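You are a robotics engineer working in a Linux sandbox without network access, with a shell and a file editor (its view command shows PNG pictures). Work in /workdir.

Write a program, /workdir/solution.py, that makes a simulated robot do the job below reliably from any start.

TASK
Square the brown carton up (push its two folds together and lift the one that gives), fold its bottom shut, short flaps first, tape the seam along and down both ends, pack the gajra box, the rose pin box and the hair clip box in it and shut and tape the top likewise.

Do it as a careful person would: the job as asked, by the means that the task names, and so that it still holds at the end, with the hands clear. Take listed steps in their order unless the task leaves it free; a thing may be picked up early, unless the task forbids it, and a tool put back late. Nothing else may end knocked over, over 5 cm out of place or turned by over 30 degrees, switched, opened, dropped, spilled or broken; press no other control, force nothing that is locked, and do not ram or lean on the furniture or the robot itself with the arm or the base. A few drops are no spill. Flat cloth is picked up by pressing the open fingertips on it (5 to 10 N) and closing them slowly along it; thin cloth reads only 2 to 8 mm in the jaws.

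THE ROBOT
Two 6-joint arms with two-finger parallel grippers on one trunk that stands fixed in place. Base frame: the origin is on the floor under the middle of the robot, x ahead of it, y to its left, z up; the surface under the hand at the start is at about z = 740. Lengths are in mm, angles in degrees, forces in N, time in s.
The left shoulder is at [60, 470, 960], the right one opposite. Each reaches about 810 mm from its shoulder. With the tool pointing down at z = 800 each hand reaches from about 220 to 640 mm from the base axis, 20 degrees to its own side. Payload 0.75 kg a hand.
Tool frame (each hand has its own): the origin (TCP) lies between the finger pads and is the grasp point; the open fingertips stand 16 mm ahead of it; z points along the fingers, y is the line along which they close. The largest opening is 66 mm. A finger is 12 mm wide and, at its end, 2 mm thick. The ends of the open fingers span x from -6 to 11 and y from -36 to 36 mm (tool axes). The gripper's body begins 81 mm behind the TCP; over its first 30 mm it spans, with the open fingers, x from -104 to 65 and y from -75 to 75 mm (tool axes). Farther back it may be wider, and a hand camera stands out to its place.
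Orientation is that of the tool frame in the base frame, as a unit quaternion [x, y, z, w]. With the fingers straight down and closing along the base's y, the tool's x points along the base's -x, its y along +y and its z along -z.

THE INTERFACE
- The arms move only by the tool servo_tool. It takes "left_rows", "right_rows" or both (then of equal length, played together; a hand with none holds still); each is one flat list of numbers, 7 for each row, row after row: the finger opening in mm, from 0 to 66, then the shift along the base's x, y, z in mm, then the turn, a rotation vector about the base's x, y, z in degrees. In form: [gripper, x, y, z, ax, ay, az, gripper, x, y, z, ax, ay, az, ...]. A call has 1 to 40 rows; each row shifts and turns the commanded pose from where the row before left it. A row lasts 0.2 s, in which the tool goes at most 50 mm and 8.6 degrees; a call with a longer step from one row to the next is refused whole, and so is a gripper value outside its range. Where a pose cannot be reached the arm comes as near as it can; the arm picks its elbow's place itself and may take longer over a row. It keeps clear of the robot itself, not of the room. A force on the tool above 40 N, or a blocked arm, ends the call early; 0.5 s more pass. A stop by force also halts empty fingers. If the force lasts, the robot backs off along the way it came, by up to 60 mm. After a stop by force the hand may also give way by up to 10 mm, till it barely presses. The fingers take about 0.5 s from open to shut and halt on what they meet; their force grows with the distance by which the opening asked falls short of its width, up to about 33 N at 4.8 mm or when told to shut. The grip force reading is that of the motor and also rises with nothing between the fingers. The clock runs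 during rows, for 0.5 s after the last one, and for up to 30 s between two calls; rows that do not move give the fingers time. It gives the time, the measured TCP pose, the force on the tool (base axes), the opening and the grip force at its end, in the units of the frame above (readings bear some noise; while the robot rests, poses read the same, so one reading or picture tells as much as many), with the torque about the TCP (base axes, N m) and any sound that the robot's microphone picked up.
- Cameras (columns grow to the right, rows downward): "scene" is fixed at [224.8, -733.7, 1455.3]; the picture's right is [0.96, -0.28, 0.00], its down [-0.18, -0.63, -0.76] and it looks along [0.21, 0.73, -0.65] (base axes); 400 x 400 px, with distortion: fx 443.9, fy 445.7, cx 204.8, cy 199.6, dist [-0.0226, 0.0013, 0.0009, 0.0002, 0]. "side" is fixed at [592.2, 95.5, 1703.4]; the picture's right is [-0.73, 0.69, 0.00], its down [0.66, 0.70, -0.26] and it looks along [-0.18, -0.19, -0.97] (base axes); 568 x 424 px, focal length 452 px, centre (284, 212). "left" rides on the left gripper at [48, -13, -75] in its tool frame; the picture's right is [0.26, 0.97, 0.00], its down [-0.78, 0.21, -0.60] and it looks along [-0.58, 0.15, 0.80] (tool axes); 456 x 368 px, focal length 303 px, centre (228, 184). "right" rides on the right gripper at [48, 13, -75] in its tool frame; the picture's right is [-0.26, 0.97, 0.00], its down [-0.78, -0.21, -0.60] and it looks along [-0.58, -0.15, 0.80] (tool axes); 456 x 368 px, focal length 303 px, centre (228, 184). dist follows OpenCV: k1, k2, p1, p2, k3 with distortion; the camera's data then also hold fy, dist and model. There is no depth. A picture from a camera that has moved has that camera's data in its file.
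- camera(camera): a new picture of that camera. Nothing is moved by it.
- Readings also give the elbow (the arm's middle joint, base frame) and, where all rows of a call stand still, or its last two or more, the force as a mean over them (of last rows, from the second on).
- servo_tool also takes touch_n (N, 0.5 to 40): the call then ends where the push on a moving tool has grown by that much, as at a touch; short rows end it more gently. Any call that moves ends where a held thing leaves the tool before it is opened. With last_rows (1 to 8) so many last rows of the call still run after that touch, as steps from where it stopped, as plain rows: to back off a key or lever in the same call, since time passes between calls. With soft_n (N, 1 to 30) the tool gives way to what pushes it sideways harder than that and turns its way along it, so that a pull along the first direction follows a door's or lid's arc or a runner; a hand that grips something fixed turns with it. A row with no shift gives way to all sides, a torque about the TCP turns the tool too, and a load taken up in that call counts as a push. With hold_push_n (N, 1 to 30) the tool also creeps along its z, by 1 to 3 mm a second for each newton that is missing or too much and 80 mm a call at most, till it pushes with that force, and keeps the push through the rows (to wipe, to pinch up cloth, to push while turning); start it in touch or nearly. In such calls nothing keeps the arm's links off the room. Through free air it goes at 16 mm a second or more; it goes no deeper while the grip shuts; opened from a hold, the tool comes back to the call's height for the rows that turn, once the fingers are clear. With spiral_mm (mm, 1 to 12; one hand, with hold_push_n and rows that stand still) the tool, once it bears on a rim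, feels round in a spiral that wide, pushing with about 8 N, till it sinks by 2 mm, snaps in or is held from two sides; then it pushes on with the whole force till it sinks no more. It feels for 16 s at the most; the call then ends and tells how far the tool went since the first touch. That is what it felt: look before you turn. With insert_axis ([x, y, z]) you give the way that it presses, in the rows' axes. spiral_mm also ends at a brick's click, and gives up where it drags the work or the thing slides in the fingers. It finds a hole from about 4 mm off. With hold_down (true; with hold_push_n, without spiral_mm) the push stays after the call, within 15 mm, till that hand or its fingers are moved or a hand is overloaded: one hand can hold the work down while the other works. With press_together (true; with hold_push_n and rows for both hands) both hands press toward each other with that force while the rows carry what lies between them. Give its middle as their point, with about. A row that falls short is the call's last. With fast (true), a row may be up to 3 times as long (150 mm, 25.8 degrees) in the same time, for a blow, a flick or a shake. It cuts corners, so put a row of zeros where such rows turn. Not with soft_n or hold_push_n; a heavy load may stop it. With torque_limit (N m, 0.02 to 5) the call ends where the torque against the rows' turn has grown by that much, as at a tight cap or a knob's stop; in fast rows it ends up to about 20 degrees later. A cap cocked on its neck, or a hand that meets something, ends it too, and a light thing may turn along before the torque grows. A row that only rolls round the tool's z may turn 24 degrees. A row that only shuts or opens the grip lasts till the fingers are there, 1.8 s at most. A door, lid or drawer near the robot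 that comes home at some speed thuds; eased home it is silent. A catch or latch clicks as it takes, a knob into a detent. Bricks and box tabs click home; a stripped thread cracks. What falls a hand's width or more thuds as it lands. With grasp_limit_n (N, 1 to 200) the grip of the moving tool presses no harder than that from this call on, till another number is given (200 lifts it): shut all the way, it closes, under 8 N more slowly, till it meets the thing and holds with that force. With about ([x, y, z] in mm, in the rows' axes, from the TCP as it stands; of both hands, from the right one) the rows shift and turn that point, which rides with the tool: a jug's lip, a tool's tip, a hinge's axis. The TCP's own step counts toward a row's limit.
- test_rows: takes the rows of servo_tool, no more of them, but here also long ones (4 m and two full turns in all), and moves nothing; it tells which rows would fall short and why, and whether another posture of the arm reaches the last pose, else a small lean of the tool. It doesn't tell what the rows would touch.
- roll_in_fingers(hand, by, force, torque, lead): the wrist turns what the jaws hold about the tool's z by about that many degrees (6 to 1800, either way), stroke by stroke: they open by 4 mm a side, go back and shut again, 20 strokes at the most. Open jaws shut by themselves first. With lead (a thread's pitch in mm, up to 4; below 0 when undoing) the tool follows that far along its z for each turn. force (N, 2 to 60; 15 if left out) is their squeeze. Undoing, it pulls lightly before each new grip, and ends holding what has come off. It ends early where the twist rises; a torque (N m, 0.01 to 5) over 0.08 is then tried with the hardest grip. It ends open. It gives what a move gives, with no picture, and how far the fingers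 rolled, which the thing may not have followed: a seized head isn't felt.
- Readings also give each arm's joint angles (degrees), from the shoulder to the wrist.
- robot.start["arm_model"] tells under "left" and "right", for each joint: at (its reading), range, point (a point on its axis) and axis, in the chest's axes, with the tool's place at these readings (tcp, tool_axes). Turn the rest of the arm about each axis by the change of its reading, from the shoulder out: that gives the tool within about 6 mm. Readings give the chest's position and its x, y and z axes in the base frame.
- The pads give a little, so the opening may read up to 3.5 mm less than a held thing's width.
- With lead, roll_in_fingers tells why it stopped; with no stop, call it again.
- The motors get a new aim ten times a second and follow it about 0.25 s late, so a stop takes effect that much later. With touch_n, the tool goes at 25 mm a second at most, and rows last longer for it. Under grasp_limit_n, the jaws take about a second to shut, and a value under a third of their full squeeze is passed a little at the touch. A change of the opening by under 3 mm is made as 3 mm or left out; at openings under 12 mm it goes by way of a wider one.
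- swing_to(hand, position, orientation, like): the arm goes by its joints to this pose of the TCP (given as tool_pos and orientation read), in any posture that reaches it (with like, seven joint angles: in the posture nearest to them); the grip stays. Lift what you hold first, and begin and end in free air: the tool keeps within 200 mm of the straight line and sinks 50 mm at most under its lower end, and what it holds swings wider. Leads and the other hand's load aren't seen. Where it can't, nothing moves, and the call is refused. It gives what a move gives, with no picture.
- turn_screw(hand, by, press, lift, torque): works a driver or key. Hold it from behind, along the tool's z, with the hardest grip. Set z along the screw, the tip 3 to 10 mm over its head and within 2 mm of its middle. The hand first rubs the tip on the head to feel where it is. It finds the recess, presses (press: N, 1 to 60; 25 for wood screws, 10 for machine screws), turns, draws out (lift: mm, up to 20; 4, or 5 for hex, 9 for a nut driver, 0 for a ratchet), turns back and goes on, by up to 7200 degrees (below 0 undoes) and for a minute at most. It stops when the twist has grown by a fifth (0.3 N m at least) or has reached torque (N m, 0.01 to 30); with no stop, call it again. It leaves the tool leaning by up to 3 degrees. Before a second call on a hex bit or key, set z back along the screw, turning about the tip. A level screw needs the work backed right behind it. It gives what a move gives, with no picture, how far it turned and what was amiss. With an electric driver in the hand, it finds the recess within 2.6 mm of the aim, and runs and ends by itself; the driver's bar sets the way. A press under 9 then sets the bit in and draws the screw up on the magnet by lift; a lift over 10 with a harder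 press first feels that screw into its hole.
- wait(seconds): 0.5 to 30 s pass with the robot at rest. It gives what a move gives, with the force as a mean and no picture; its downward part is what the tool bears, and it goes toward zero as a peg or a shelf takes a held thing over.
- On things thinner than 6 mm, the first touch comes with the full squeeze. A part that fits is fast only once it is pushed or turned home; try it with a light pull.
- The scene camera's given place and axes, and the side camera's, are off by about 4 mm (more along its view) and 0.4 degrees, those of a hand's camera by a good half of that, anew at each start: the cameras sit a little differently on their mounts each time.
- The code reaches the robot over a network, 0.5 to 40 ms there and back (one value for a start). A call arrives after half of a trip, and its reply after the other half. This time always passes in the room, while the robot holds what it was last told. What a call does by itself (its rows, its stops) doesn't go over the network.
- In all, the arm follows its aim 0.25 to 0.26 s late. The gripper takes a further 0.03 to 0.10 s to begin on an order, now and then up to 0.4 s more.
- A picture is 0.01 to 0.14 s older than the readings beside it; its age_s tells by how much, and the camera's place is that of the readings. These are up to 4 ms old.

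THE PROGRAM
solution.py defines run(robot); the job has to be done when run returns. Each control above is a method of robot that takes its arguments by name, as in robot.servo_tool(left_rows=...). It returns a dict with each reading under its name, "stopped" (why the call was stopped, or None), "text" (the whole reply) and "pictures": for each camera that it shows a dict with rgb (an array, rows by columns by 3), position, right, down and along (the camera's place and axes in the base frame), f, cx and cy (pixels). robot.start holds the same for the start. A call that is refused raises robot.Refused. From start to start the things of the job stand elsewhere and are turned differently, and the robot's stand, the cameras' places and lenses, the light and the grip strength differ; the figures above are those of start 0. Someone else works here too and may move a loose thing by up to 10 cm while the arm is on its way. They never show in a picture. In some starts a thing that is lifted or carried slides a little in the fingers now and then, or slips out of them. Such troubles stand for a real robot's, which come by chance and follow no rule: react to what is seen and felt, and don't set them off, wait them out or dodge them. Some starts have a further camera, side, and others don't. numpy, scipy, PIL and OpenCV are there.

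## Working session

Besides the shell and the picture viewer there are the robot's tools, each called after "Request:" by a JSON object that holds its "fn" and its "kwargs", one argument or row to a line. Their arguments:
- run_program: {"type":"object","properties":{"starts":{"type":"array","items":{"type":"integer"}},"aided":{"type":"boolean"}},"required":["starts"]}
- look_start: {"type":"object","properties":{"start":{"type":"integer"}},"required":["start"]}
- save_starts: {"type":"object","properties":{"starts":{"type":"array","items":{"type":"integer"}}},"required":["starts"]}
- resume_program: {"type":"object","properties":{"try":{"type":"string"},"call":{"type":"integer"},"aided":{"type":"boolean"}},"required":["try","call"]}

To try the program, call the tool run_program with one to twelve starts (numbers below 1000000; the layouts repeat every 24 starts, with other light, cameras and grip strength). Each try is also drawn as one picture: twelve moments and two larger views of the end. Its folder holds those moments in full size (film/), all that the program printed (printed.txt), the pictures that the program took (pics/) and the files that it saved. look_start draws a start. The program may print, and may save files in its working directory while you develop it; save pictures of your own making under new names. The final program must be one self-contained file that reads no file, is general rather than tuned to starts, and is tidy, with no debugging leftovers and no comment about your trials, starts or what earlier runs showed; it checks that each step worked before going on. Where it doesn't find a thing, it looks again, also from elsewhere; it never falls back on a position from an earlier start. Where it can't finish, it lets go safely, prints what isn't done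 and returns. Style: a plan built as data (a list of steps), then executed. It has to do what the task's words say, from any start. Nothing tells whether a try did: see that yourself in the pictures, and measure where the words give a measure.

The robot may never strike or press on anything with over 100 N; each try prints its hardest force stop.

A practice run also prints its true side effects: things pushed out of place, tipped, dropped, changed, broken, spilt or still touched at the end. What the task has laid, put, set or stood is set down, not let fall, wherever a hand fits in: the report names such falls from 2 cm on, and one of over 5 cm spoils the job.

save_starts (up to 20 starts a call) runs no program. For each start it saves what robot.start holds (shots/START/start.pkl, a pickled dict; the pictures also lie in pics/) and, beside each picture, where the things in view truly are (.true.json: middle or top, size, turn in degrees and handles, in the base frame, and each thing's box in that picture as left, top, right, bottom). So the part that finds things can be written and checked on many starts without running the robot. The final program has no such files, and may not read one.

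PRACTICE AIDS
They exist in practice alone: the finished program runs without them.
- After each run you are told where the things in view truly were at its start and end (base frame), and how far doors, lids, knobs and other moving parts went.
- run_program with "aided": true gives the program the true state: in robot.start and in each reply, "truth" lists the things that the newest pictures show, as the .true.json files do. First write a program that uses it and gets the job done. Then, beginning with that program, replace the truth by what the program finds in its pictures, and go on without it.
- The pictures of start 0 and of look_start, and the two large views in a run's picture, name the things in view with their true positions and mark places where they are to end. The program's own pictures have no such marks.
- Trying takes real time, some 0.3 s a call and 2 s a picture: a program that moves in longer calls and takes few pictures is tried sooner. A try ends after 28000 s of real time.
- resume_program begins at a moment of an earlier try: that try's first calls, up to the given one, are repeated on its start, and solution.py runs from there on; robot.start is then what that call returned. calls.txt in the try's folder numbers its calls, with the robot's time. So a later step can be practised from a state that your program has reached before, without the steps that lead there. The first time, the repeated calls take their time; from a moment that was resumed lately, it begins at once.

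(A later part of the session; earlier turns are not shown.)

```bash
cd /workdir && wc -l src/*.py && grep -n "def \|^class " src/job.py
```

```text
   306 src/core.py
   154 src/dev.py
   331 src/eyes.py
    10 src/head.py
  1019 src/job.py
    48 src/main.py
    97 src/moves.py
   202 src/shapes.py
  2167 total
9:class Job:
10:    def __init__(self, robot):
22:    def obstacles(self, *without):
27:    def other_arm(self, hand):
31:    def must(self, **move):
35:    def glide(self, hand, stops, opening, push):
40:    def go(self, hand, way, without=(), load=None):
49:    def is_resting(self, hand):
52:    def rest(self, *hands):
57:    def back_off(self, hand, distance, opening=None):
60:    def pinch(self, hand, surely=True):
65:    def pick(self, hand, options, what, *without):
71:    def release(self, hand, opening):
75:    def withdraw(self, hand):
92:    def let_go(self):
101:    def look_about(self):
113:    def find(self, name, search, views=None):
120:    def find_box(self, name, views=None):
126:    def find_gun(self, views=None):
130:    def find_carton(self, *keys, hands=()):
132:        def search(views):
142:    def find_flaps(self):
151:    def confirm(self, thing):
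157:    def take_stock(self, views):
172:    def survey(self):
176:    def look_round(self, hand, target):
196:    def calibrate(self):
217:    def squeeze_spot(self):
221:    def fold_spot(self, y=-165):
225:    def pack_spot(self):
228:    def square_spot(self):
231:    def seam_spot(self):
235:    def work_area(self):
242:    def grips(self, box, depth=20):
249:    def pull_closer(self, box):
267:    def take_box(self, hand, name, choices):
294:    def load(self, box, grip):
298:    def put_box(self, hand, box, grip):
306:    def is_free(self, box, blocks, gap):
312:    def parking(self, box, grip):
323:    def clear_table(self):
345:    def find_stance(self):
356:    def slide_flat(self):
380:    def squeeze_open(self):
391:        def stop(angle, force, roll, pitch):
395:        def lifter(angle, force, height=0):
399:        def squeeze(*arc, rest=1):
406:        def gives_way(crease):
440:    def stand_up(self):
467:    def bend_square(self):
505:    def carry(self, goal, held, lift=14):
518:    def hold_right_flap(self, goal, height):
533:    def bring_to(self, goal):
544:    def fold_short_flap(self, side):
551:        def at(R, angle, radius, tilt, gap, opening=None):
574:    def shut_long_flaps(self):
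585:        def side(angle, opening=0, back=0, force=3):
590:        def pusher(angle, force=0, off=0):
595:        def straddle(height, across, force):
598:        def bend_both():
642:    def tip_gun_over(self, gun):
653:    def hoist_gun(self, gun):
655:        def raised(gun, angle, tilt, roll, side=0):
659:        def within_reach(way):
685:    def fetch_gun(self):
698:    def grip_gun(self):
711:    def turning(self):
719:    def take_gun(self):
731:    def put_gun(self):
744:    def roller(self, along, height, lean, aside=0, skew=0, tilt=0, drag=0):
753:    def aim_gun(self, find):
766:    def roll(self, *places, step=6, **pose):
772:    def roll_top(self, first, last, aside):
775:        def comfort(pose):
796:    def roll_wall(self, end, aside):
807:        def twisted(along, height, offset=0):
811:        def press(height, tries):
830:    def until_taped(self, part, least, stroke):
838:    def tack_seam(self):
857:    def tape_seam(self):
863:    def end_taping(self):
878:    def push_aside(self):
880:        def beside(carton, gap):
896:    def turn_over(self):
907:                def at(gap, force, z, angle, f=0):
926:    def bend_left_flap(self, tilts, stroke, leave):
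939:    def open_flap(self):
952:    def raise_flap(self):
965:    def hand_over(self, name):
990:    def pack(self, name, slot):
1015:    def packing_grips(self, box):
```

```bash
cd /workdir && cat src/main.py && cat ed.py && cat b.py
```

```text
# ---------------------------------------------------------------- the plan

# Each stage is a list of steps. After trouble its stage begins again; steps that are done already do nothing.
PLAN = [
    ("find the things", [(Job.survey,), (Job.calibrate,)]),
    ("square the carton up", [(Job.find_stance,), (Job.clear_table,), (Job.slide_flat,), (Job.squeeze_open,),
                              (Job.stand_up,), (Job.bend_square,)]),
    ("fold the bottom's near flap", [(Job.fold_short_flap, "near")]),
    ("fold the bottom's far flap", [(Job.fold_short_flap, "far")]),
    ("shut and tape the bottom", [(Job.fetch_gun,), (Job.shut_long_flaps,), (Job.tack_seam,), (Job.tape_seam,)]),
    ("put the tape gun back", [(Job.end_taping,)]),
    ("turn the carton over", [(Job.push_aside,), (Job.turn_over,)]),
    ("make room for the hand", [(Job.open_flap,)]),
    ("pack the gajra box", [(Job.hand_over, "gajra box"), (Job.pack, "gajra box", -1)]),
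    ("pack the hair clip box", [(Job.hand_over, "hair clip box"), (Job.pack, "hair clip box", 1)]),
    ("pack the rose pin box", [(Job.hand_over, "rose pin box"), (Job.pack, "rose pin box", 0)]),
    ("fold the top's near flap", [(Job.fold_short_flap, "near")]),
    ("fold the top's far flap", [(Job.fold_short_flap, "far")]),
    ("raise the long flap again", [(Job.raise_flap,)]),
    ("shut and tape the top", [(Job.fetch_gun,), (Job.shut_long_flaps,), (Job.tack_seam,), (Job.tape_seam,)]),
    ("put the tape gun back", [(Job.end_taping,)]),
]
ATTEMPTS = 5


def execute(job, name, steps):
    """Returns whether the stage got done."""
    for attempt in range(ATTEMPTS):
        job.attempt = attempt
        try:
            for action, *arguments in steps:
                action(job, *arguments)
            return True
        except (Trouble, job.rig.robot.Refused) as trouble:
            print(f"Trying to {name}: {trouble}.")
            job.let_go()
    return False


def run(robot):
    job = Job(robot)
    for done, (name, steps) in enumerate(PLAN):
        if not execute(job, name, steps):
            print("Not done: " + "; ".join(name for name, _ in PLAN[done:]) + ".")
            return
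    print("The carton is packed and taped shut.")
H,C,S,E,M,J,D=['src/%s.py'%n for n in('head','core','shapes','eyes','moves','job','dev')]
def sub(f,a,b,n=1):
    s=open(f).read(); assert s.count(a)>=1,(f,a); open(f,'w').write(s.replace(a,b) if n==0 else s.replace(a,b,n))
def cut(f,a,b,new):
    s=open(f).read(); i=s.index(a); j=s.index(b,i); open(f,'w').write(s[:i]+new+s[j:])
#!/usr/bin/env python3
"""b.py [RUN[_startN] STEP] [k=v ...]: build the dev solution.py (resuming at a plan step)"""
import sys,pickle,glob
pos=[a for a in sys.argv[1:] if '=' not in a]; OPT={k:eval(v) for k,v in(a.split('=') for a in sys.argv[1:] if '=' in a)}
OPT['states']={}
for r,step in zip(pos[::2],pos[1::2]):
    pass; d=glob.glob(f'runs/{int(r.split("_")[0]):03d}_'+('start'+r.split('_')[1] if '_' in r else '*'))[0]
    i,t,n,st=[s for s in pickle.load(open(d+'/data.pkl','rb'))[0] if s[0]==int(step)][OPT.get('k',0)]
    calls=[l.split() for l in open(d+'/calls.txt') if l[0].isdigit()]; c=[int(l[0]) for l in calls if abs(float(l[1])-t)<.06 and l[3] in('servo_tool','swing_to')][-1]
    OPT['states'][t]=dict(first=i+((i>=10)+(i>=26))*(int(r.split('_')[0])<108),state=st,call=c); print('try',d[5:],'call',c)
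src=''.join(open(f'src/{f}.py').read() for f in('head','core','shapes','eyes','moves','job','main'))+f'\nOPT={OPT!r}\n'+open('src/dev.py').read()+(open(f"x{OPT['x']}.py").read() if 'x' in OPT else '')
open('solution.py','w').write(src); compile(src,'solution.py','exec')
```

```bash
cd /workdir && sed -n 1,345p src/job.py
```

```text
# ---------------------------------------------------------------- the job

SEAM_YAW, FOLD_YAW = 162.0, 150.0
CARTON_AREA, BOX_AREA = ((230, 600), (-450, 130)), ((190, 800), (-600, 330))
GUN_WEIGHT, ROLLER = Z * 3.3, 12.0


class Job:
    def __init__(self, robot):
        self.rig = Rig(robot)
        self.eyes = Eyes(self.rig)
        self.rests = {hand: self.eyes.out_of_view(hand) for hand in HANDS}
        self.carton = self.gun = self.leaflet = None
        self.boxes, self.packed, self.furniture = {}, [], []
        self.front = self.edge = self.gun_home = self.gun_hold = self.doubted = None
        self.held, self.taped = {}, set()
        self.attempt = self.aside = 0

    # ------------------------------------------------------------ moving

    def obstacles(self, *without):
        things = [self.carton, self.gun, self.leaflet, *self.boxes.values()]
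        return self.furniture + [block for thing in things if thing and not any(thing is other for other in without)
                                 for block in thing.blocks()]

    def other_arm(self, hand):
        other = HANDS[hand == "left"]
        return arm_blocks(other, self.rig.q[other])

    def must(self, **move):
        if not self.rig.move(**move):
            raise Trouble(self.rig.stop.split(";")[0])

    def glide(self, hand, stops, opening, push):
        """Takes a hand by its joints through these postures."""
        path = joint_path(hand, [self.rig.q[hand]] + stops)
        self.must(**{hand: [Way(*chain(hand, q)[:2], opening, push) for q in path]}, step=45, turn=8, rest=1, free=0.7)

    def go(self, hand, way, without=(), load=None):
        """Takes a hand through free air to a waypoint, round what is known to be in the way."""
        opening = self.rig.goal[hand].grip if way.grip is None else way.grip
        if self.rig.q[hand][4] < 0:
            self.rig.swing(hand, self.rig.q[hand] * vec(1, 1, 1, 0, 0, 0) + vec(0, -20, 0, 0, 40, 0))
        first, last = self.rig.q[hand], joints(hand, way.tip, way.R)
        stops = route(hand, first, last, self.obstacles(*without) + self.other_arm(hand), opening, load)
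        self.glide(hand, stops[1:], opening, way.push)

    def is_resting(self, hand):
        return np.linalg.norm(self.rig.goal[hand].tip - self.rests[hand].tip) < 20

    def rest(self, *hands):
        for hand in hands or HANDS:
            if not self.is_resting(hand):
                self.go(hand, self.rests[hand])

    def back_off(self, hand, distance, opening=None):
        self.rig.shift(hand, -self.rig.goal[hand].R[:, 2] * distance, opening, step=15)

    def pinch(self, hand, surely=True):
        self.rig.grip(hand, 0)
        if surely and not 1 < self.rig.width(hand) < 9:
            raise Trouble("the fingers did not get the card")

    def pick(self, hand, options, what, *without):
        found = choose(hand, options, self.obstacles(*without) + self.other_arm(hand))
        if found is None:
            raise Trouble(f"the {hand} hand cannot get at {what}")
        return found

    def release(self, hand, opening):
        self.held.pop(hand, None)
        self.rig.move(**{hand: self.rig.goal[hand].shifted(0, opening)}, rest=3, options={"grasp_limit_n": 200})

    def withdraw(self, hand):
        """Takes a hand away from whatever it touches, and puts back what it carries."""
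        rig, load = self.rig, self.held.get(hand)
        if np.linalg.norm(rig.pose(hand)[0] - self.rests[hand].tip) < 30 and not load:
            return self.release(hand, 66)
        if load and rig.width(hand) > 12:
            rig.shift(hand, Z * np.clip(965 - rig.goal[hand].tip[2], 70, 200), step=12)
            if isinstance(load[0], Gun):
                self.put_gun()
            else:
                self.put_box(hand, *load)
        else:
            self.release(hand, min(rig.width(hand) + 25, 66))
            self.back_off(hand, 80)
            rig.shift(hand, Z * 30, step=15)
        self.rest(hand)

    def let_go(self):
        for hand in ("right", "left", "right", "left"):
            try:
                self.withdraw(hand)
            except (Trouble, self.rig.robot.Refused) as trouble:
                print(f"The {hand} hand did not get clear: {trouble}.")

    # ------------------------------------------------------------ looking

    def look_about(self):
        """Swings the resting arms, to see with their cameras and past them."""
        views, free = [], [hand for hand in HANDS if self.is_resting(hand)]
        for turn in (-20, 20):
            for hand in free:
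                self.glide(hand, [vec(25 - 10 * MIRROR[hand] + turn, -22, 105, 0, 100, 0)], 66, np.zeros(3))
                views.append(self.eyes.view(hand))
            views += self.eyes.views()
        for hand in free:
            self.rest(hand)
        return views

    def find(self, name, search, views=None):
        """What a search finds in the fixed cameras' pictures, or else from elsewhere."""
        found = search(views or self.eyes.views()) or search(self.look_about())
        if not found:
            raise Trouble(f"the {name} is not to be seen")
        return found

    def find_box(self, name, views=None):
        size = self.boxes[name].size if name in self.boxes else BOXES[name]
        guesses = [Box(0, 0, yaw, name, size) for yaw in (0, 45, 90, 135)]
        self.boxes[name] = self.find(name, lambda views: self.eyes.search(views, guesses, BOX_AREA), views)
        return self.boxes[name]

    def find_gun(self, views=None):
        self.gun = self.find("tape gun", lambda views: self.eyes.find_gun(views, (0, 90, 180) if self.gun_home else (0,)), views)
        return self.gun

    def find_carton(self, *keys, hands=()):
        """Fits the carton near where it should be, or else anywhere on the table."""
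        def search(views):
            found = self.eyes.refine(views, self.carton, POSE + keys, 12)
            if found and found.apart(self.carton) < 40:
                return found
            guesses = [replace(self.carton, x=0, y=0, yaw=self.carton.yaw + turn) for turn in (0, -35, 35)]
            return self.eyes.search(views, guesses, CARTON_AREA, POSE + keys)

        self.carton = self.find("carton", search, self.eyes.views() + [self.eyes.view(hand) for hand in hands])
        return self.carton

    def find_flaps(self):
        """Sees how far the long flaps are folded in. Unless the pictures clearly say otherwise, they are as thought."""
        match, keys = Match(self.eyes.views(), self.carton, 110), POSE + ("left", "right")
        guesses = [replace(self.carton, left=left, right=right) for left, right in product((0, 45, 90), repeat=2)]
        other = match.climb(max((match.climb(guess, 8, 2) for guess in guesses), key=match.score), 8, keys=keys)
        same = match.climb(self.carton, 8)
        self.carton = other if match.score(other) > match.score(same) + 3000 else same
        return self.carton

    def confirm(self, thing):
        """Makes sure that nobody has moved a thing while the hands were on their way to it."""
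        if not (self.doubted and self.doubted.apart(thing) < 6) and self.eyes.has_moved(thing):
            self.doubted = replace(thing)
            raise Trouble("something has been moved")

    def take_stock(self, views):
        """Finds all things and the table's edges."""
        eyes = self.eyes
        self.leaflet = eyes.find_leaflet(views)
        guesses = [Carton(0, 0, yaw) for yaw in (-120, -90, -60)]
        self.carton = self.find("flat carton", lambda views: eyes.search(views, guesses, CARTON_AREA), views)
        self.carton.yaw = wrap(self.carton.yaw + 90, 180) - 90
        self.find_gun(views)
        leftmost = max(self.find_box(name, views).y for name in BOXES)
        things = (self.carton, self.gun, *self.boxes.values())
        self.edge = eyes.find_edge(views, 90, np.arange(leftmost + 20, 360, 2), np.arange(-760, -320, 5), things[:1])
        self.front = -eyes.find_edge(views, 180, np.arange(-350, -198, 2), np.arange(20, 760, 5) - self.edge, things, 5)
        self.furniture = [Block((self.front + 400, self.edge - 600, TABLE - 50), np.eye(3), (800, 1200, 100)),
                          Block((20, 0, 780), np.eye(3), (320, 1200, 120))]

    def survey(self):
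        self.rest()
        self.take_stock(self.eyes.views())

    def look_round(self, hand, target):
        """Pictures of a place from four postures of an arm that differ as much as may be."""
        options, taken = [], [vec(55, 20, 70, 0, 90, 55)]
        for roll, tilt, turn in product(range(0, 360, 30), (0, 25, 50), (0, -35, 35)):
            R = leaning(rot(Z, turn) @ level(target - SHOULDER[hand]), tilt) @ rot(Z, roll)
            sight = R @ vec(-0.58, -0.15 * MIRROR[hand], 0.8)
            way = Way(target - sight * 330 - R @ vec(48, 13 * MIRROR[hand], -91), R, 66)
            q = joints(hand, way.tip, R)
            if way.tip[2] > 840 and sight[2] < -0.6 and abs(q[3]) < 125 and ease(hand, [way], self.obstacles()) > 18:
                options.append(q)
        for _ in range(4):
            taken.append(max(options, key=lambda q: min(np.linalg.norm((q - p) * vec(1, 1, 1, 1, 1.5, 0.5)) for p in taken)))
        views = []
        for q in sorted(taken[1:], key=lambda q: q[5]):
            self.go(hand, Way(*chain(hand, q)[:2], 66))
            self.rig.move(**{hand: self.rig.goal[hand]}, free=0.1)
            views.append(self.eyes.view(hand))
        self.rest(hand)
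        return views

    def calibrate(self):
        """The hands are not quite where they read, nor the cameras where they are said to be."""
        near = sorted(self.boxes.values(), key=lambda box: box.x)[:2]
        targets = {"left": (near[0].at() + near[1].at() + self.carton.at(-120)) / 3, "right": self.carton.at(-30)}
        close = [view for hand in HANDS for view in self.look_round(hand, targets[hand])]
        views, still = self.eyes.views(), []
        for thing in (self.carton, *self.boxes.values()):
            now = self.eyes.refine(views, thing)
            if now and now.apart(thing) < 8:
                still.append(now)
            elif thing is self.carton:
                self.eyes.first = []
                self.take_stock(views)
                raise Trouble("the carton was moved")
        self.eyes.calibrate(self.eyes.first + close + views, still)
        self.eyes.first = []
        self.take_stock(views)
        self.eyes.learn_background(views, self.carton)

    # ------------------------------------------------------------ where the work is done

    def squeeze_spot(self):
        x = min(max(420, self.front + 100), self.leaflet.x - 135)
        return Carton(x, min(self.gun.y + 305, self.edge - 385), -84)

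    def fold_spot(self, y=-165):
        y = min(max(y, self.gun.y + 265), self.edge - 275)
        return Carton(min(max(370, self.front + 105), self.leaflet.x - 160), y, FOLD_YAW, "bottom up", 90)

    def pack_spot(self):
        return replace(self.fold_spot(), y=max(self.gun.y + 190, -235), yaw=SEAM_YAW, stance="upright")

    def square_spot(self):
        return Carton(self.fold_spot().x + 10, min(-120, self.edge - 260), -90, "bottom up", self.carton.shear + 6)

    def seam_spot(self):
        x = min(max(376 if self.packed else 350, self.front + 108), self.leaflet.x - 172)
        return Carton(x, min(-25, self.edge - 185), SEAM_YAW - max(x - 365, 0) / 8, "bottom up", 90)

    def work_area(self):
        flat, seam = self.squeeze_spot(), self.seam_spot()
        return [self.carton.block(0, 0, TABLE, (360, 250, 50)), flat.block(0, 0, TABLE, (360, 250, 50)),
                flat.block(-235, 0, TABLE, (140, 110, 50)), seam.block(0, 0, TABLE, (250, 190, 50))]

    # ------------------------------------------------------------ the small boxes

    def grips(self, box, depth=20):
        for turn, tilt, along, side in product((0, 180), (0, 15, 30, 42, -15), (0, -15), (0, -10, 10)):
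            turned = replace(box, yaw=box.yaw + turn)
            way = box_grip(turned, tilt, along, side, depth)
            yield (abs(tilt) / 8 + abs(along) / 4 + abs(side) / 2, [way.shifted(Z * 50, 66), way.shifted(0, 66)],
                   (turned, dict(tilt=tilt, along=along, side=side, depth=depth)))

    def pull_closer(self, box):
        """Drags a box that cannot be gripped where it lies toward the left shoulder."""
        top, others = box.at(z=TABLE + box.size[2]), self.obstacles(box)
        for hand in HANDS:
            options = []
            for heading, tilt in product(range(60, 200, 15), (30, 42)):
                moved = replace(box, x=box.x + 70 * cos(heading), y=box.y + 70 * sin(heading))
                way = Way(top, leaning(level(top - SHOULDER[hand]), tilt), 24, -Z * 6)
                ways = [way.shifted(Z * 40, 24), way, way.shifted(az(heading) * 70, 24, way.push + az(heading) * 2)]
                if self.is_free(moved, others[2:], 3):
                    options.append((abs(wrap(heading - azimuth(SHOULDER["left"] - top))) / 5, ways, ways))
            ways = choose(hand, options, others)
            if ways:
                self.go(hand, ways[0])
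                self.must(**{hand: touch_down(ways[1]) + [ways[2], ways[2].shifted(Z * 50)]}, step=8)
                return self.rest(hand)
        raise Trouble(f"neither hand gets at the {box.name}")

    def take_box(self, hand, name, choices):
        """Grips and lifts a box. Returns it, turned as the grip takes it, and the grip."""
        for attempt in range(5):
            box = self.find_box(name) if attempt else self.boxes[name]
            found = choose(hand, choices(box), self.obstacles(box))
            if not found:
                self.pull_closer(box)
                continue
            turned, grip = found
            self.go(hand, box_grip(turned, **grip).shifted(Z * 45, 66))
            seen = self.eyes.close_look(hand, turned)
            if not seen:
                self.rest(hand)
                continue
            way = box_grip(seen, **grip)
            self.must(**{hand: [way.shifted(Z * 35), way]}, step=8, rest=1)
            self.rig.move(**{hand: way.shifted(0, 0)}, rest=7, options={"grasp_limit_n": 9})
            if abs(self.rig.width(hand) - box.size[1]) < 7:
                self.held[hand] = (seen, {**grip, "side": 0})
                self.must(**{hand: way.shifted(Z * 55)}, step=10)
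                return self.held[hand]
            if abs(self.rig.width(hand) - box.size[2]) < 7:
                self.boxes[name] = replace(box, size=box.size[[0, 2, 1]])
            self.must(**{hand: [way.shifted(0, 66)] * 3 + [way.shifted(Z * 55)]}, step=10)
            self.rest(hand)
        raise Trouble(f"the {name} could not be gripped")

    def load(self, box, grip):
        way = box_grip(box, **grip)
        return (box.corners() - way.tip) @ way.R

    def put_box(self, hand, box, grip):
        way = box_grip(box, **grip)
        self.go(hand, way.shifted(Z * 50), [self.boxes[box.name]], self.load(box, grip))
        self.must(**{hand: way.shifted(-Z)}, step=8, rest=1)
        self.release(hand, 66)
        self.must(**{hand: way.shifted(Z * 55)}, step=12)
        self.boxes[box.name] = box

    def is_free(self, box, blocks, gap):
        rim = np.array([box.at(a * box.size[0] / 2, b * box.size[1] / 2, TABLE + 4)
                        for a in np.linspace(-1, 1, 7) for b in (-1, 1)])
        return (rim[:, 0].min() > self.front + 4 and rim[:, 1].max() < self.edge - 4
                and all(block.distance(rim).min() > gap for block in blocks))

    def parking(self, box, grip):
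        """A place for a box at the table's left edge, out of the way of the work."""
        others = self.obstacles(self.boxes[box.name])[2:]
        area, options = self.work_area(), []
        for x, inward, yaw in product(np.arange(30, 480, 10), (32, 40, 55, 70, 100, 130), range(0, 360, 30)):
            spot = replace(box, x=self.front + x, y=self.edge - inward, yaw=yaw)
            if self.is_free(spot, area, 0) and self.is_free(spot, others, 14):
                way = box_grip(spot, **grip)
                options.append((x / 20 + inward / 6, [way.shifted(Z * 50, 66), way.shifted(0, 66)], spot))
        return choose("left", options, self.obstacles(self.boxes[box.name]))

    def clear_table(self):
        """Moves the boxes that lie where the carton will be worked on, or out of reach."""
        if self.carton.is_open():
            return
        for attempt in range(10):
            views = self.eyes.views()
            boxes = sorted((self.find_box(name, views) for name in BOXES), key=lambda box: box.x)
            in_the_way = [box for box in boxes
                          if min(block.distance(box.corners()).min() for block in self.work_area()) < -4]
            far = [box for box in boxes if not choose("left", self.grips(box), self.obstacles(*boxes))]
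            if in_the_way:
                box, grip = self.take_box("left", in_the_way[0].name, self.grips)
                self.put_box("left", self.parking(box, grip) or box, grip)
                self.rest("left")
            elif far:
                self.pull_closer(far[0])
            else:
                return
        raise Trouble("there is no room for the boxes")

    # ------------------------------------------------------------ squaring up

    def find_stance(self):
```

```bash
cd /workdir && sed -n 345,760p src/job.py
```

```text
    def find_stance(self):
        """Sees whether trouble has left the empty carton flat, lying open or standing."""
        if not self.attempt:
            return
        guesses = [Carton(0, 0, yaw, "lying", shear) for yaw in (-115, -90, -65) for shear in (2, 50)]
        if self.carton.stance != "lying":
            guesses += [replace(self.carton, x=0, y=0, yaw=self.carton.yaw + turn) for turn in (0, 60, 120)]
        found = self.find("carton", lambda views: self.eyes.search(views, guesses, CARTON_AREA, POSE + ("shear",)))
        usual = -90 if found.stance == "lying" else -150
        self.carton = replace(found, yaw=usual + wrap(found.yaw - usual, 180), shear=found.shear if found.shear > 10 else 2)

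    def slide_flat(self):
        """Drags the flat carton under both hands to where its folds can be reached."""
        goal = self.squeeze_spot()
        for attempt in range(4):
            carton = self.find_carton()
            if carton.apart(goal) < 14 or carton.shear > 10:
                return
            paths = {}
            for hand, end in zip(HANDS, (-1, 1)):
                options = []
                for along, across, tilt, turn in product((110, 145), (0, -45, -85), (0, 15, 30, 42), (0, -30, 30)):
                    a, b = (c.at(along * end, across, TABLE + 8) for c in (carton, goal))
                    way = Way(a, leaning(rot(Z, turn) @ level(a - SHOULDER[hand]), tilt), 0, -Z * 9)
                    pull = way.push + unit(b - a + 1e-3) * 3
                    ways = [way.shifted(Z * 40, 0), way, way.shifted(0, 0, pull), way.shifted(b - a, 0, pull),
                            way.shifted(b - a, 0, way.push), way.shifted(b - a + Z * 40, 0)]
                    options.append((tilt / 10 + abs(turn) / 15 + along / 30 - across / 30, ways, ways))
                paths[hand] = self.pick(hand, options, "the flat carton", carton)
                self.go(hand, paths[hand][0])
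            self.must(**{hand: touch_down(path[1]) + path[2:] for hand, path in paths.items()}, step=7)
            self.carton = goal
            self.rest()
        raise Trouble("the flat carton does not slide into place")

    def squeeze_open(self):
        """Holds the left fold, pushes the right fold toward it and lifts it past square. The flat carton gives only
        when it is pushed right at its creases, so the height of the right one is measured from the table."""
        rig, carton = self.rig, self.carton
        if carton.is_open():
            return
        _, e, _, k = carton.frame()
        fold = carton.at(-(LENGTH + WIDTH * cos(carton.shear)) / 2, 0, TABLE + 3)
        lift = min((rot(k, -12) @ tool(-Z, e * roll) for roll in (1, -1)), key=lambda R: abs(joints("right", fold, R)[5]))
        finger = lift[:, 1] * np.sign(lift[:, 1] @ e) * 30

        def stop(angle, force, roll, pitch):
            R = rot(e, pitch) @ rot(k, np.interp(angle, (30, 100), (30, 42))) @ tool(-Z, -e * roll)
            return Way(fold + e * 2, R, 0, e * force - Z * 3)

        def lifter(angle, force, height=0):
            corner = fold + e * (LENGTH + 1 + WIDTH * cos(angle)) + Z * (WIDTH * sin(angle) + height)
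            return Way(corner - finger, lift, 60, -unit(corner - fold) * force)

        def squeeze(*arc, rest=1):
            """Goes through angles and forces. Returns how far apart the two folds then are."""
            arc = [(max(angle, carton.shear), force) for angle, force in arc]
            self.must(left=[stop(*step, roll, pitch) for step in arc], right=[lifter(*step, height) for step in arc],
                      step=4, rest=rest)
            return np.linalg.norm(rig.pose("right")[0] + unit(finger) * rig.width("right") / 2 - rig.pose("left")[0])

        def gives_way(crease):
            nonlocal height
            for gap in (16, 12, 8) + (5, 0) * 5:
                self.must(left=stop(0, 1, roll, pitch), right=lifter(2, 0, height).shifted(e * gap, 60, -e * 2 * (gap == 0)),
                          step=4, rest=1)
                miss = crease - rig.pose("right")[0][2]
                if gap == 0 and abs(miss) < 0.9:
                    break
                height += 0.8 * miss * (gap != 5)
            if squeeze((2, 3), (2, 6)) - squeeze((5, 9), *[(9, 13)] * 8, (26, 12), rest=3) > 4:
                return True
            squeeze((2, 6), (2, 0))

        roll, pitch = self.pick("left", [(abs(pitch) / 5, [stop(0, 0, roll, pitch).shifted(Z * z - e * 14) for z in (60, 5)],
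                                         (roll, pitch)) for roll in (1, -1) for pitch in (0, 8, 16)], "the fold", carton)
        first = {"left": stop(0, 0, roll, pitch).shifted(-e * 16, 0, -Z * 2),
                 "right": lifter(carton.shear - 2, 0).shifted(e * 22 - Z, 60, -Z * 3)}
        for hand in HANDS:
            self.go(hand, first[hand].shifted(Z * 50, first[hand].grip))
        self.confirm(carton)
        self.must(**{hand: touch_down(way) for hand, way in first.items()}, step=8, rest=1)
        height, table = 3 * (carton.shear < 10), rig.pose("right")[0][2]
        if carton.shear < 10 and not any(gives_way(table + crease) for crease in (8, 9.5, 6.5, 8.5)):
            raise Trouble("the flat carton does not give")
        squeeze((26, 11), (35, 10), (50, 7), (70, 5), (85, 4), (100, 4))
        rig.move(right=rig.goal["right"], rest=10)
        self.must(right=[lifter(85, 0, 3), lifter(70, 0, 3), lifter(70, 0, 8).shifted(e * 45), lifter(70, 0, 70).shifted(e * 50)],
                  left=[stop(100, 0, roll, pitch)] * 3 + [stop(60, 0, roll, pitch).shifted(Z * 60 - e * 50)], step=7)
        self.carton = replace(carton, shear=55)
        self.carton.x, self.carton.y, _ = fold + e * (100 + WIDTH / 2 * cos(55))
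        self.rest()
        if not self.find_carton("shear").is_open():
            raise Trouble("the carton did not open")

    def stand_up(self):
        """Pinches the upper wall through the open end and turns the carton up onto its top flaps."""
        carton, goal, options = self.carton, self.square_spot(), []
        if carton.stance != "lying":
            return
        hinge, axes = wall_frame(carton)
        e, _, k = axes.T
        for along, turn, roll in product((0, -25, -50), (0, -12, -24, 12), (1, -1)):
            R = tool(rot(Z, turn) @ -k, Z * roll)
            held = Way(hinge + e * along - k * 6 + Z * CARD / 2, R)
            ways = [Way(held.tip - R[:, 2] * back + Z * up, rot(np.cross(Z, R[:, 2]), tilt) @ R, 64)
                    for back, up, tilt in ((100, 6, 40), (62, 0, 31), (0, 0, 7))]
            pose = carried(held, (hinge, axes))
            middle, last = carton.frame()[0], goal.frame()[0]
            for f, height in ((0, 25), (0.2, 62), (0.45, 45), (0.75, 35), (1, 18), (1, 0)):
                A = slerp(axes, wall_frame(goal)[1], f)
                centre = middle + (last - middle) * min(1, f / 0.45) + Z * height
                ways.append(pose(centre + A @ axes.T @ (hinge - middle), A))
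            options.append((abs(along) / 12 + abs(turn) / 6, ways, ways))
        ways = self.pick("right", options, "the carton's open end", carton)
        self.go("right", ways[0])
        self.confirm(carton)
        self.must(right=ways[1:3], step=10, rest=1)
        self.pinch("right")
        self.carton = goal
        self.must(right=ways[3:], step=10, turn=4, rest=2)

    def bend_square(self):
        """While the right hand holds a long wall, the left one pushes the carton past square, so that it stays so."""
        if self.rig.width("right") > 12:
            if abs(self.carton.shear - 90) < 8:
                return
            self.carry(self.square_spot(), self.hold_right_flap(self.square_spot(), -6))
            self.rest("right")
            self.hold_right_flap(self.find_carton("shear"), -6)
        held = self.rig.goal["right"]
        for reach in (140, 146, 150, 150):
            carton = self.find_carton("shear")
            if carton.shear > 85:
                break
            hinge, axes = wall_frame(carton)
            e, n, _ = axes.T
            corner = (hinge - e * LENGTH / 2) * vec(1, 1, 0) + Z * 850
            options = []
            for turn, tilt, roll in product((0, -15, 15, -30), (58, 50, 66), (0, 180)):
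                R, ways = leaning(rot(Z, turn) @ e, tilt) @ rot(Z, roll), []
                for angle in np.linspace(carton.shear, reach, 6):
                    s = e * cos(angle) + n * sin(angle)
                    out = np.cross(Z, s)
                    ways.append(Way(corner - s * 110 + out * (CARD + 5), R, 0, -out * np.interp(angle, (70, 130), (3, 8))))
                ways = [ways[0].shifted(-e * 45, 0)] + ways
                options.append((abs(turn) / 10 + abs(tilt - 58) / 4, ways, ways))
            ways = self.pick("left", options, "the short wall", carton)
            self.go("left", ways[0])
            self.must(left=ways[1:], step=5, rest=20)
            self.must(left=[way.shifted(0) for way in ways[-2::-1]], step=10)
            self.must(right=[held.shifted(Z * 12)] * 5 + [held], step=4, rest=1)
            self.carton = replace(carton, shear=86)
            self.carton.x, self.carton.y, _ = hinge - (e * cos(86) + n * sin(86)) * WIDTH / 2
            self.rest("left")
        if abs(carton.shear - 90) > 12:
            raise Trouble("the carton does not stay square")
        self.carry(self.fold_spot(), held)
        self.rest("right")

    def carry(self, goal, held, lift=14):
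        """Takes the pinched carton to a place, either way round, and lets go."""
        pose, options = carried(held, (self.carton.at(), rot(Z, self.carton.yaw))), []
        for turn in wrap(goal.yaw - self.carton.yaw + vec(0, 180)):
            ways = [pose(self.carton.at() + (goal.at() - self.carton.at()) * f + Z * lift,
                         rot(Z, self.carton.yaw + turn * f)) for f in np.linspace(0, 1, 5)]
            ways.append(ways[-1].shifted(-Z * (lift + 1)))
            options.append((abs(turn) / 10, ways, ways))
        self.must(right=self.pick("right", options, "the carton's next place", self.carton), step=10, turn=4, rest=1)
        self.release("right", 45)
        self.back_off("right", 100)
        self.carton = replace(self.carton, x=goal.x, y=goal.y, yaw=goal.yaw)

    def hold_right_flap(self, goal, height):
        """Pinches the right long flap from above, down to this height over its crease, ready to carry it to a place."""
        carton, options = self.carton, []
        hinge, out = carton.hinge("right")
        for roll in (1, -1):
            way = Way(hinge + out * CARD / 2 + Z * height, tool(-Z, out * roll), 45)
            last = carried(way, (carton.at(), rot(Z, carton.yaw)))(goal.at(), rot(Z, goal.yaw))
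            options.append((0, [way.shifted(Z * (92 - height), 45), way, last], way))
        way = self.pick("right", options, "the long flap", carton)
        self.go("right", way.shifted(Z * (92 - height), 45))
        self.confirm(carton)
        self.must(right=way, step=12)
        self.pinch("right")
        return way

    def bring_to(self, goal):
        """Slides the standing carton to a place."""
        for attempt in range(3):
            if self.find_carton().apart(goal) < 25:
                return
            self.carry(goal, self.hold_right_flap(goal, 22), 4 if self.packed else 12)
            self.rest("right")
        raise Trouble("the carton does not get to its place")

    # ------------------------------------------------------------ the flaps

    def fold_short_flap(self, side):
        """Bends the flap in by its top, then opens the fingers so that the outer one presses it past flat."""
        self.bring_to(self.pack_spot() if self.packed else self.fold_spot())
        carton = self.carton
        hinge, out = carton.hinge(side)
        axis = np.cross(out, Z)

        def at(R, angle, radius, tilt, gap, opening=None):
            bent, tilted, share = rot(axis, angle), rot(axis, tilt), min(angle / 30, 1)
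            tip = hinge - R[:, 0] * 22 + bent @ (Z * radius + out * CARD) - tilted @ out * gap / 2 - Z * 5 * share
            return Way(tip, tilted @ R, gap if opening is None else opening, -Z * 4 * share)

        bending = [(angle, 42, angle, CARD, 0) for angle in (15, 30, 45, 55)]
        pressing = [(57, 42, 53, 14), (60, 42, 50, 18), (63, 42, 43, 26), (66, 41, 35, 34), (69, 40, 27, 46),
                    (90, 37, 22, 46), (100, 35, 10, 46), (110, 35, 0, 46), (120, 38, 0, 46), (132, 44, 0, 46)]
        leaving = [(90, 36, 0, 46), (50, 75, 0, 46), (20, 115, 0, 46)]
        rolls = [tool(-Z, out * roll) for roll in (1, -1)]
        R = self.pick("right", [(0, [at(R, *step) for step in bending + pressing + leaving], R) for R in rolls],
                      "a short flap", carton)
        start = at(R, 0, 42, 0, CARD, 55)
        self.go("right", start.shifted(Z * 50, 55))
        self.confirm(carton)
        self.must(right=start, step=12)
        self.pinch("right", surely=self.attempt < 2)
        self.rig.move(right=[at(R, *step) for step in bending], step=4, turn=4, rest=1)
        self.must(right=[at(R, *step) for step in pressing], step=4, turn=4, rest=15)
        self.must(right=[at(R, *step).shifted(0) for step in leaving], step=10)
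        setattr(self.carton, side, 70)
        self.rest("right")

    def shut_long_flaps(self):
        """The right hand holds the short flaps down while the left one bends its long flap over them. Then the right
        hand pushes the other one shut, and the left one ends up holding both."""
        rig, fresh = self.rig, self.carton.right < 25
        if fresh:
            self.bring_to(self.seam_spot())
        carton = self.carton if fresh else self.find_flaps()
        hinge, o = carton.hinge("left")
        t, middle = az(carton.yaw), carton.at(z=hinge[2])
        R = tool(-Z * cos(60) - t * sin(60), o)

        def side(angle, opening=0, back=0, force=3):
            bent, share = rot(np.cross(o, Z), angle), np.clip(angle / 30, 0, 1)
            tip = hinge + bent @ (t * 55 + Z * 32 + o * CARD / 2 - R[:, 2] * back) - Z * 3 * share
            return Way(tip, rot(np.cross(o, Z), max(angle, -12)) @ R, opening, -Z * force * share - o * max(force - 3, 0))

        def pusher(angle, force=0, off=0):
            normal = -o * cos(angle) + Z * sin(angle)
            tip = middle - o * WIDTH / 2 - t * 3 + (Z * cos(angle) + o * sin(angle)) * 50 + normal * (7 + off)
            return Way(tip, leaning(o, 35) @ HALF_TURN, 66, -normal * force)

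        def straddle(height, across, force):
            return Way(middle + t * 78 + Z * (4 + height) + o * across, leaning(-t, 28), 66, -Z * force)

        def bend_both():
            presser = Way(middle - o * 10 - Z * 20, leaning(o, 15) @ HALF_TURN, 66)
            above = presser.shifted(-presser.R[:, 2] * 105, 66)
            self.go("right", above)
            self.go("left", side(carton.left, 44, 68).shifted(Z * 35, 44))
            self.confirm(carton)
            self.must(left=side(carton.left, 44, 68), step=10)
            self.must(right=presser, left=side(carton.left, 44), step=10, rest=1)
            if abs(carton.left) > 15:
                self.must(left=[side(angle, 24) for angle in np.linspace(carton.left, 0, 5)], step=5, turn=4)
            self.pinch("left")
            carton.left = 15
            self.must(left=[side(angle) for angle in (0, 10, 20, 30, 40, 52)], step=5, turn=4, rest=1)
            self.must(right=[above, pusher(0, 0, 30).shifted(Z * 50), pusher(0, 0, 25)], step=15)
            self.must(right=[pusher(0), pusher(0, 6), pusher(20, 8), pusher(35, 9)],
                      left=[side(52), side(52, force=7), side(52, force=8)], step=6)
            carton.right = 45
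            self.must(right=[pusher(45, 9), pusher(60, 10), pusher(78, 11), pusher(93, 12)],
                      left=[side(38, force=force) for force in (8, 7, 5, 3)], step=6, turn=4, rest=2)
            self.must(left=[side(46), side(54)], step=5, turn=4, rest=8)
            rig.move(left=side(50, 22, force=0), rest=2)
            self.must(left=[side(48, 22, 70, 0).shifted(Z * up) for up in (6, 56)], step=14)

        if fresh:
            bend_both()
        else:
            self.go("right", pusher(93, 0, 75).shifted(-o * 12, 66))
            self.must(right=[pusher(93, 0, 30).shifted(-o * 12), pusher(93, 12)], step=6, rest=2)
            self.go("left", straddle(90, 50, 0))
        self.must(left=[straddle(90, 50, 0), straddle(58, 50, 0)], step=14)
        self.must(left=[straddle(54, 26, 2), straddle(43, 14, 4), straddle(32, 3, 6), straddle(17, -3, 9),
                        straddle(0, -2, 13), straddle(0, 0, 15)], step=6, rest=2)
        self.must(right=[pusher(93, 0, 40).shifted(-o * 20), pusher(93, 0, 90).shifted(-o * 130)], step=15)
        self.carton = replace(carton, near=90, far=90, left=90, right=90)
        self.rest("right")
        seen = self.find_flaps()
        if min(seen.left, seen.right) < 50:
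            self.carton.right = 45
            raise Trouble("a long flap is still open")
        self.carton = replace(seen, left=90, right=90)
        self.find_carton()

    # ------------------------------------------------------------ the tape

    def tip_gun_over(self, gun):
        """Pushes a gun that stands on its tape over, so that its hub comes up."""
        options = []
        for tilt, turn in product((0, 20, 40), (0, -40, 40)):
            R = leaning(rot(Z, turn) @ level(gun.at() - SHOULDER["right"]), tilt)
            ways = [Way(gun.at(35, across, z), R, 0) for across, z in ((58, 880), (58, 828), (-35, 828), (-35, 890))]
            options.append((tilt / 10 + abs(turn) / 10, ways[:2] + ways[:1] + ways[3:], ways))
        ways = self.pick("right", options, "the fallen gun")
        self.go("right", ways[0])
        self.must(right=ways[1:], step=7)

    def hoist_gun(self, gun):
        """Lifts the gun by its handle's end, so that it hangs in the fingers, and lays it down hub up in its place."""
        def raised(gun, angle, tilt, roll, side=0):
            tip = gun.at(141 - 266 * cos(angle), -18 * cos(gun.roll), TABLE + 8 + 266 * sin(angle))
            return Way(tip, rot(az(gun.yaw), side) @ leaning(az(gun.yaw), tilt) @ rot(Z, roll))

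        def within_reach(way):
            wrist = way.tip - way.R[:, 2] * HAND - SHOULDER["right"]
            out, roll = np.hypot(*wrist[:2]), joints("right", way.tip, way.R)[5]
            shift = np.clip(out, 280, np.sqrt(575**2 - wrist[2]**2)) - out
            return Way(way.tip + level(wrist) * shift, way.R @ rot(Z, np.clip(roll, -160, 160) - roll), 0, GUN_WEIGHT)

        options = []
        for roll, tilt, side in product((0, 180), (0, 25, -25, 45, -45), (0, 15, -15, 30, -30)):
            way = raised(gun, 0, tilt, roll, side)
            lift = [within_reach(raised(gun, angle, tilt * share, roll, side * share).shifted(Z * up))
                    for angle, share, up in ((25, 1, 0), (55, 0.7, 0), (85, 0.4, 0), (85, 0.4, 45))]
            lay = [within_reach(raised(self.gun_home, angle, angle / 2.5, roll + gun.roll).shifted(Z * up))
                   for angle, up in ((80, 50), (75, 0), (50, 0), (25, 0), (0, 4))]
            ways = [way.shifted(-way.R[:, 2] * 70, 55), way, *lift]
            options.append((abs(tilt) / 12 + abs(side) / 4 + 3 * (roll != gun.roll), ways, (ways, lay)))
        (above, way, *lift), lay = self.pick("right", options, "the fallen gun", gun)
        self.go("right", above)
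        self.must(right=way, step=6, rest=1)
        self.rig.move(right=way.shifted(0, 0), rest=7, options={"grasp_limit_n": 20})
        if self.rig.width("right") > 14:
            self.must(right=lift, step=12, turn=4)
            self.glide("right", [joints("right", lay[0].tip, lay[0].R)], 0, GUN_WEIGHT)
            self.must(right=lay[1:], step=10, turn=4, rest=2)
        self.release("right", 55)
        self.back_off("right", 80)

    def fetch_gun(self):
        """Sets the gun right where a fall has left it with the wrong side up or out of easy reach."""
        for attempt in range(4 if self.gun_home else 0):
            gun = self.find_gun()
            way = gun_grip(gun)
            if gun.roll == 90:
                self.tip_gun_over(gun)
            elif gun.roll or way.tip[1] < self.edge - 790 or not ease("right", [way, way.shifted(Z * 160)], self.obstacles(gun)[1:]):
                self.hoist_gun(gun)
            else:
                return
            self.rest("right")

    def grip_gun(self):
        """Grips the handle from above, the hand's small camera toward the nose."""
        gun = self.find_gun()
        way, self.gun_home = gun_grip(gun), self.gun_home or gun
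        self.go("right", way.shifted(Z * 70, 55))
        self.confirm(gun)
        self.must(right=touch_down(way), step=10)
        self.rig.grip("right", 0, 5)
        if not 14 < self.rig.width("right") < 28 or gun.roll:
            raise Trouble("the fingers did not get the gun's handle")
        self.held["right"] = (gun,)
        return way

    def turning(self):
        """Postures, low over the free part of the table, in which the right arm turns the gun nose down. The straight
        wrist lies between the middle two."""
        spot = vec(self.front + 190, min(self.edge - 585, -340), 960) - SHOULDER["right"]
        waist, out = azimuth(spot), (np.linalg.norm(spot) - 495) / 5.2
        return [vec(waist, out + 13, 96 - out, 0, 45, 0), vec(waist, out, 113 - out, 0, 21, 0),
                vec(waist, out, 113 - out, 0, -21, 0), vec(waist - 12, out + 6, 120 - out, -42, -66, 28)]

    def take_gun(self):
        """Lifts the gun, turns it nose down and eases the grip for a moment, so that it hangs straight."""
        turning = self.turning()
        self.must(right=self.grip_gun().shifted(Z * 160, push=GUN_WEIGHT), step=12)
        self.glide("right", turning[:2], 0, GUN_WEIGHT)
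        self.rig.swing("right", turning[2], GUN_WEIGHT)
        self.glide("right", turning[3:], 0, GUN_WEIGHT)
        for squeeze in (12, 200):
            self.must(right=self.rig.goal["right"], rest=5, options={"grasp_limit_n": squeeze})
        if self.rig.width("right") < 12:
            raise Trouble("the gun has slipped out")

    def put_gun(self):
        way, turning = gun_grip(self.gun_home), self.turning()
        above = way.shifted(Z * 160)
        if self.rig.q["right"][4] < 0:
            self.glide("right", turning[:1:-1], 0, GUN_WEIGHT)
            self.rig.swing("right", turning[1], GUN_WEIGHT)
            self.glide("right", turning[:1], 0, GUN_WEIGHT)
        self.glide("right", [joints("right", above.tip, above.R)], 0, GUN_WEIGHT)
        self.must(right=[way.shifted(Z * 25, 0, GUN_WEIGHT), way.shifted(0, 0)], step=8, rest=2)
        self.release("right", 55)
        self.back_off("right", 80)
        self.rest("right")

    def roller(self, along, height, lean, aside=0, skew=0, tilt=0, drag=0):
        """The waypoint that puts the gun's roller over the seam, along and above its middle. Skew turns the gun about
        the vertical, and tilt raises the fingers by so much at most toward the level."""
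        carton, t = self.carton, az(self.carton.yaw)
        G = rot(Z, skew) @ gun_axes(t, lean)
        G = rot(t, np.clip(np.degrees(np.arcsin((G @ self.gun_hold.R)[2, 2])) - 4, -tilt, 0)) @ G
        place = carton.at(along, aside, carton.top() + height)
        return Way(place + G @ self.gun_hold.tip, G @ self.gun_hold.R, 0, GUN_WEIGHT + t * drag)

    def aim_gun(self, find):
        """The gun pivots in the fingers, so where its roller is has to be seen."""
        for height in (45, 32, 32, 32):
            self.must(right=self.roller(-70, height, 15), step=12, turn=4, rest=1, free=0.7)
            expected = Nose(*self.carton.at(-70)[:2], self.carton.yaw, self.carton.top() + height, 15)
            nose = find(expected)
            if nose:
                G, (tip, R) = replace(nose, swing=nose.aside / 3.3).axes(), self.rig.pose("right")
```

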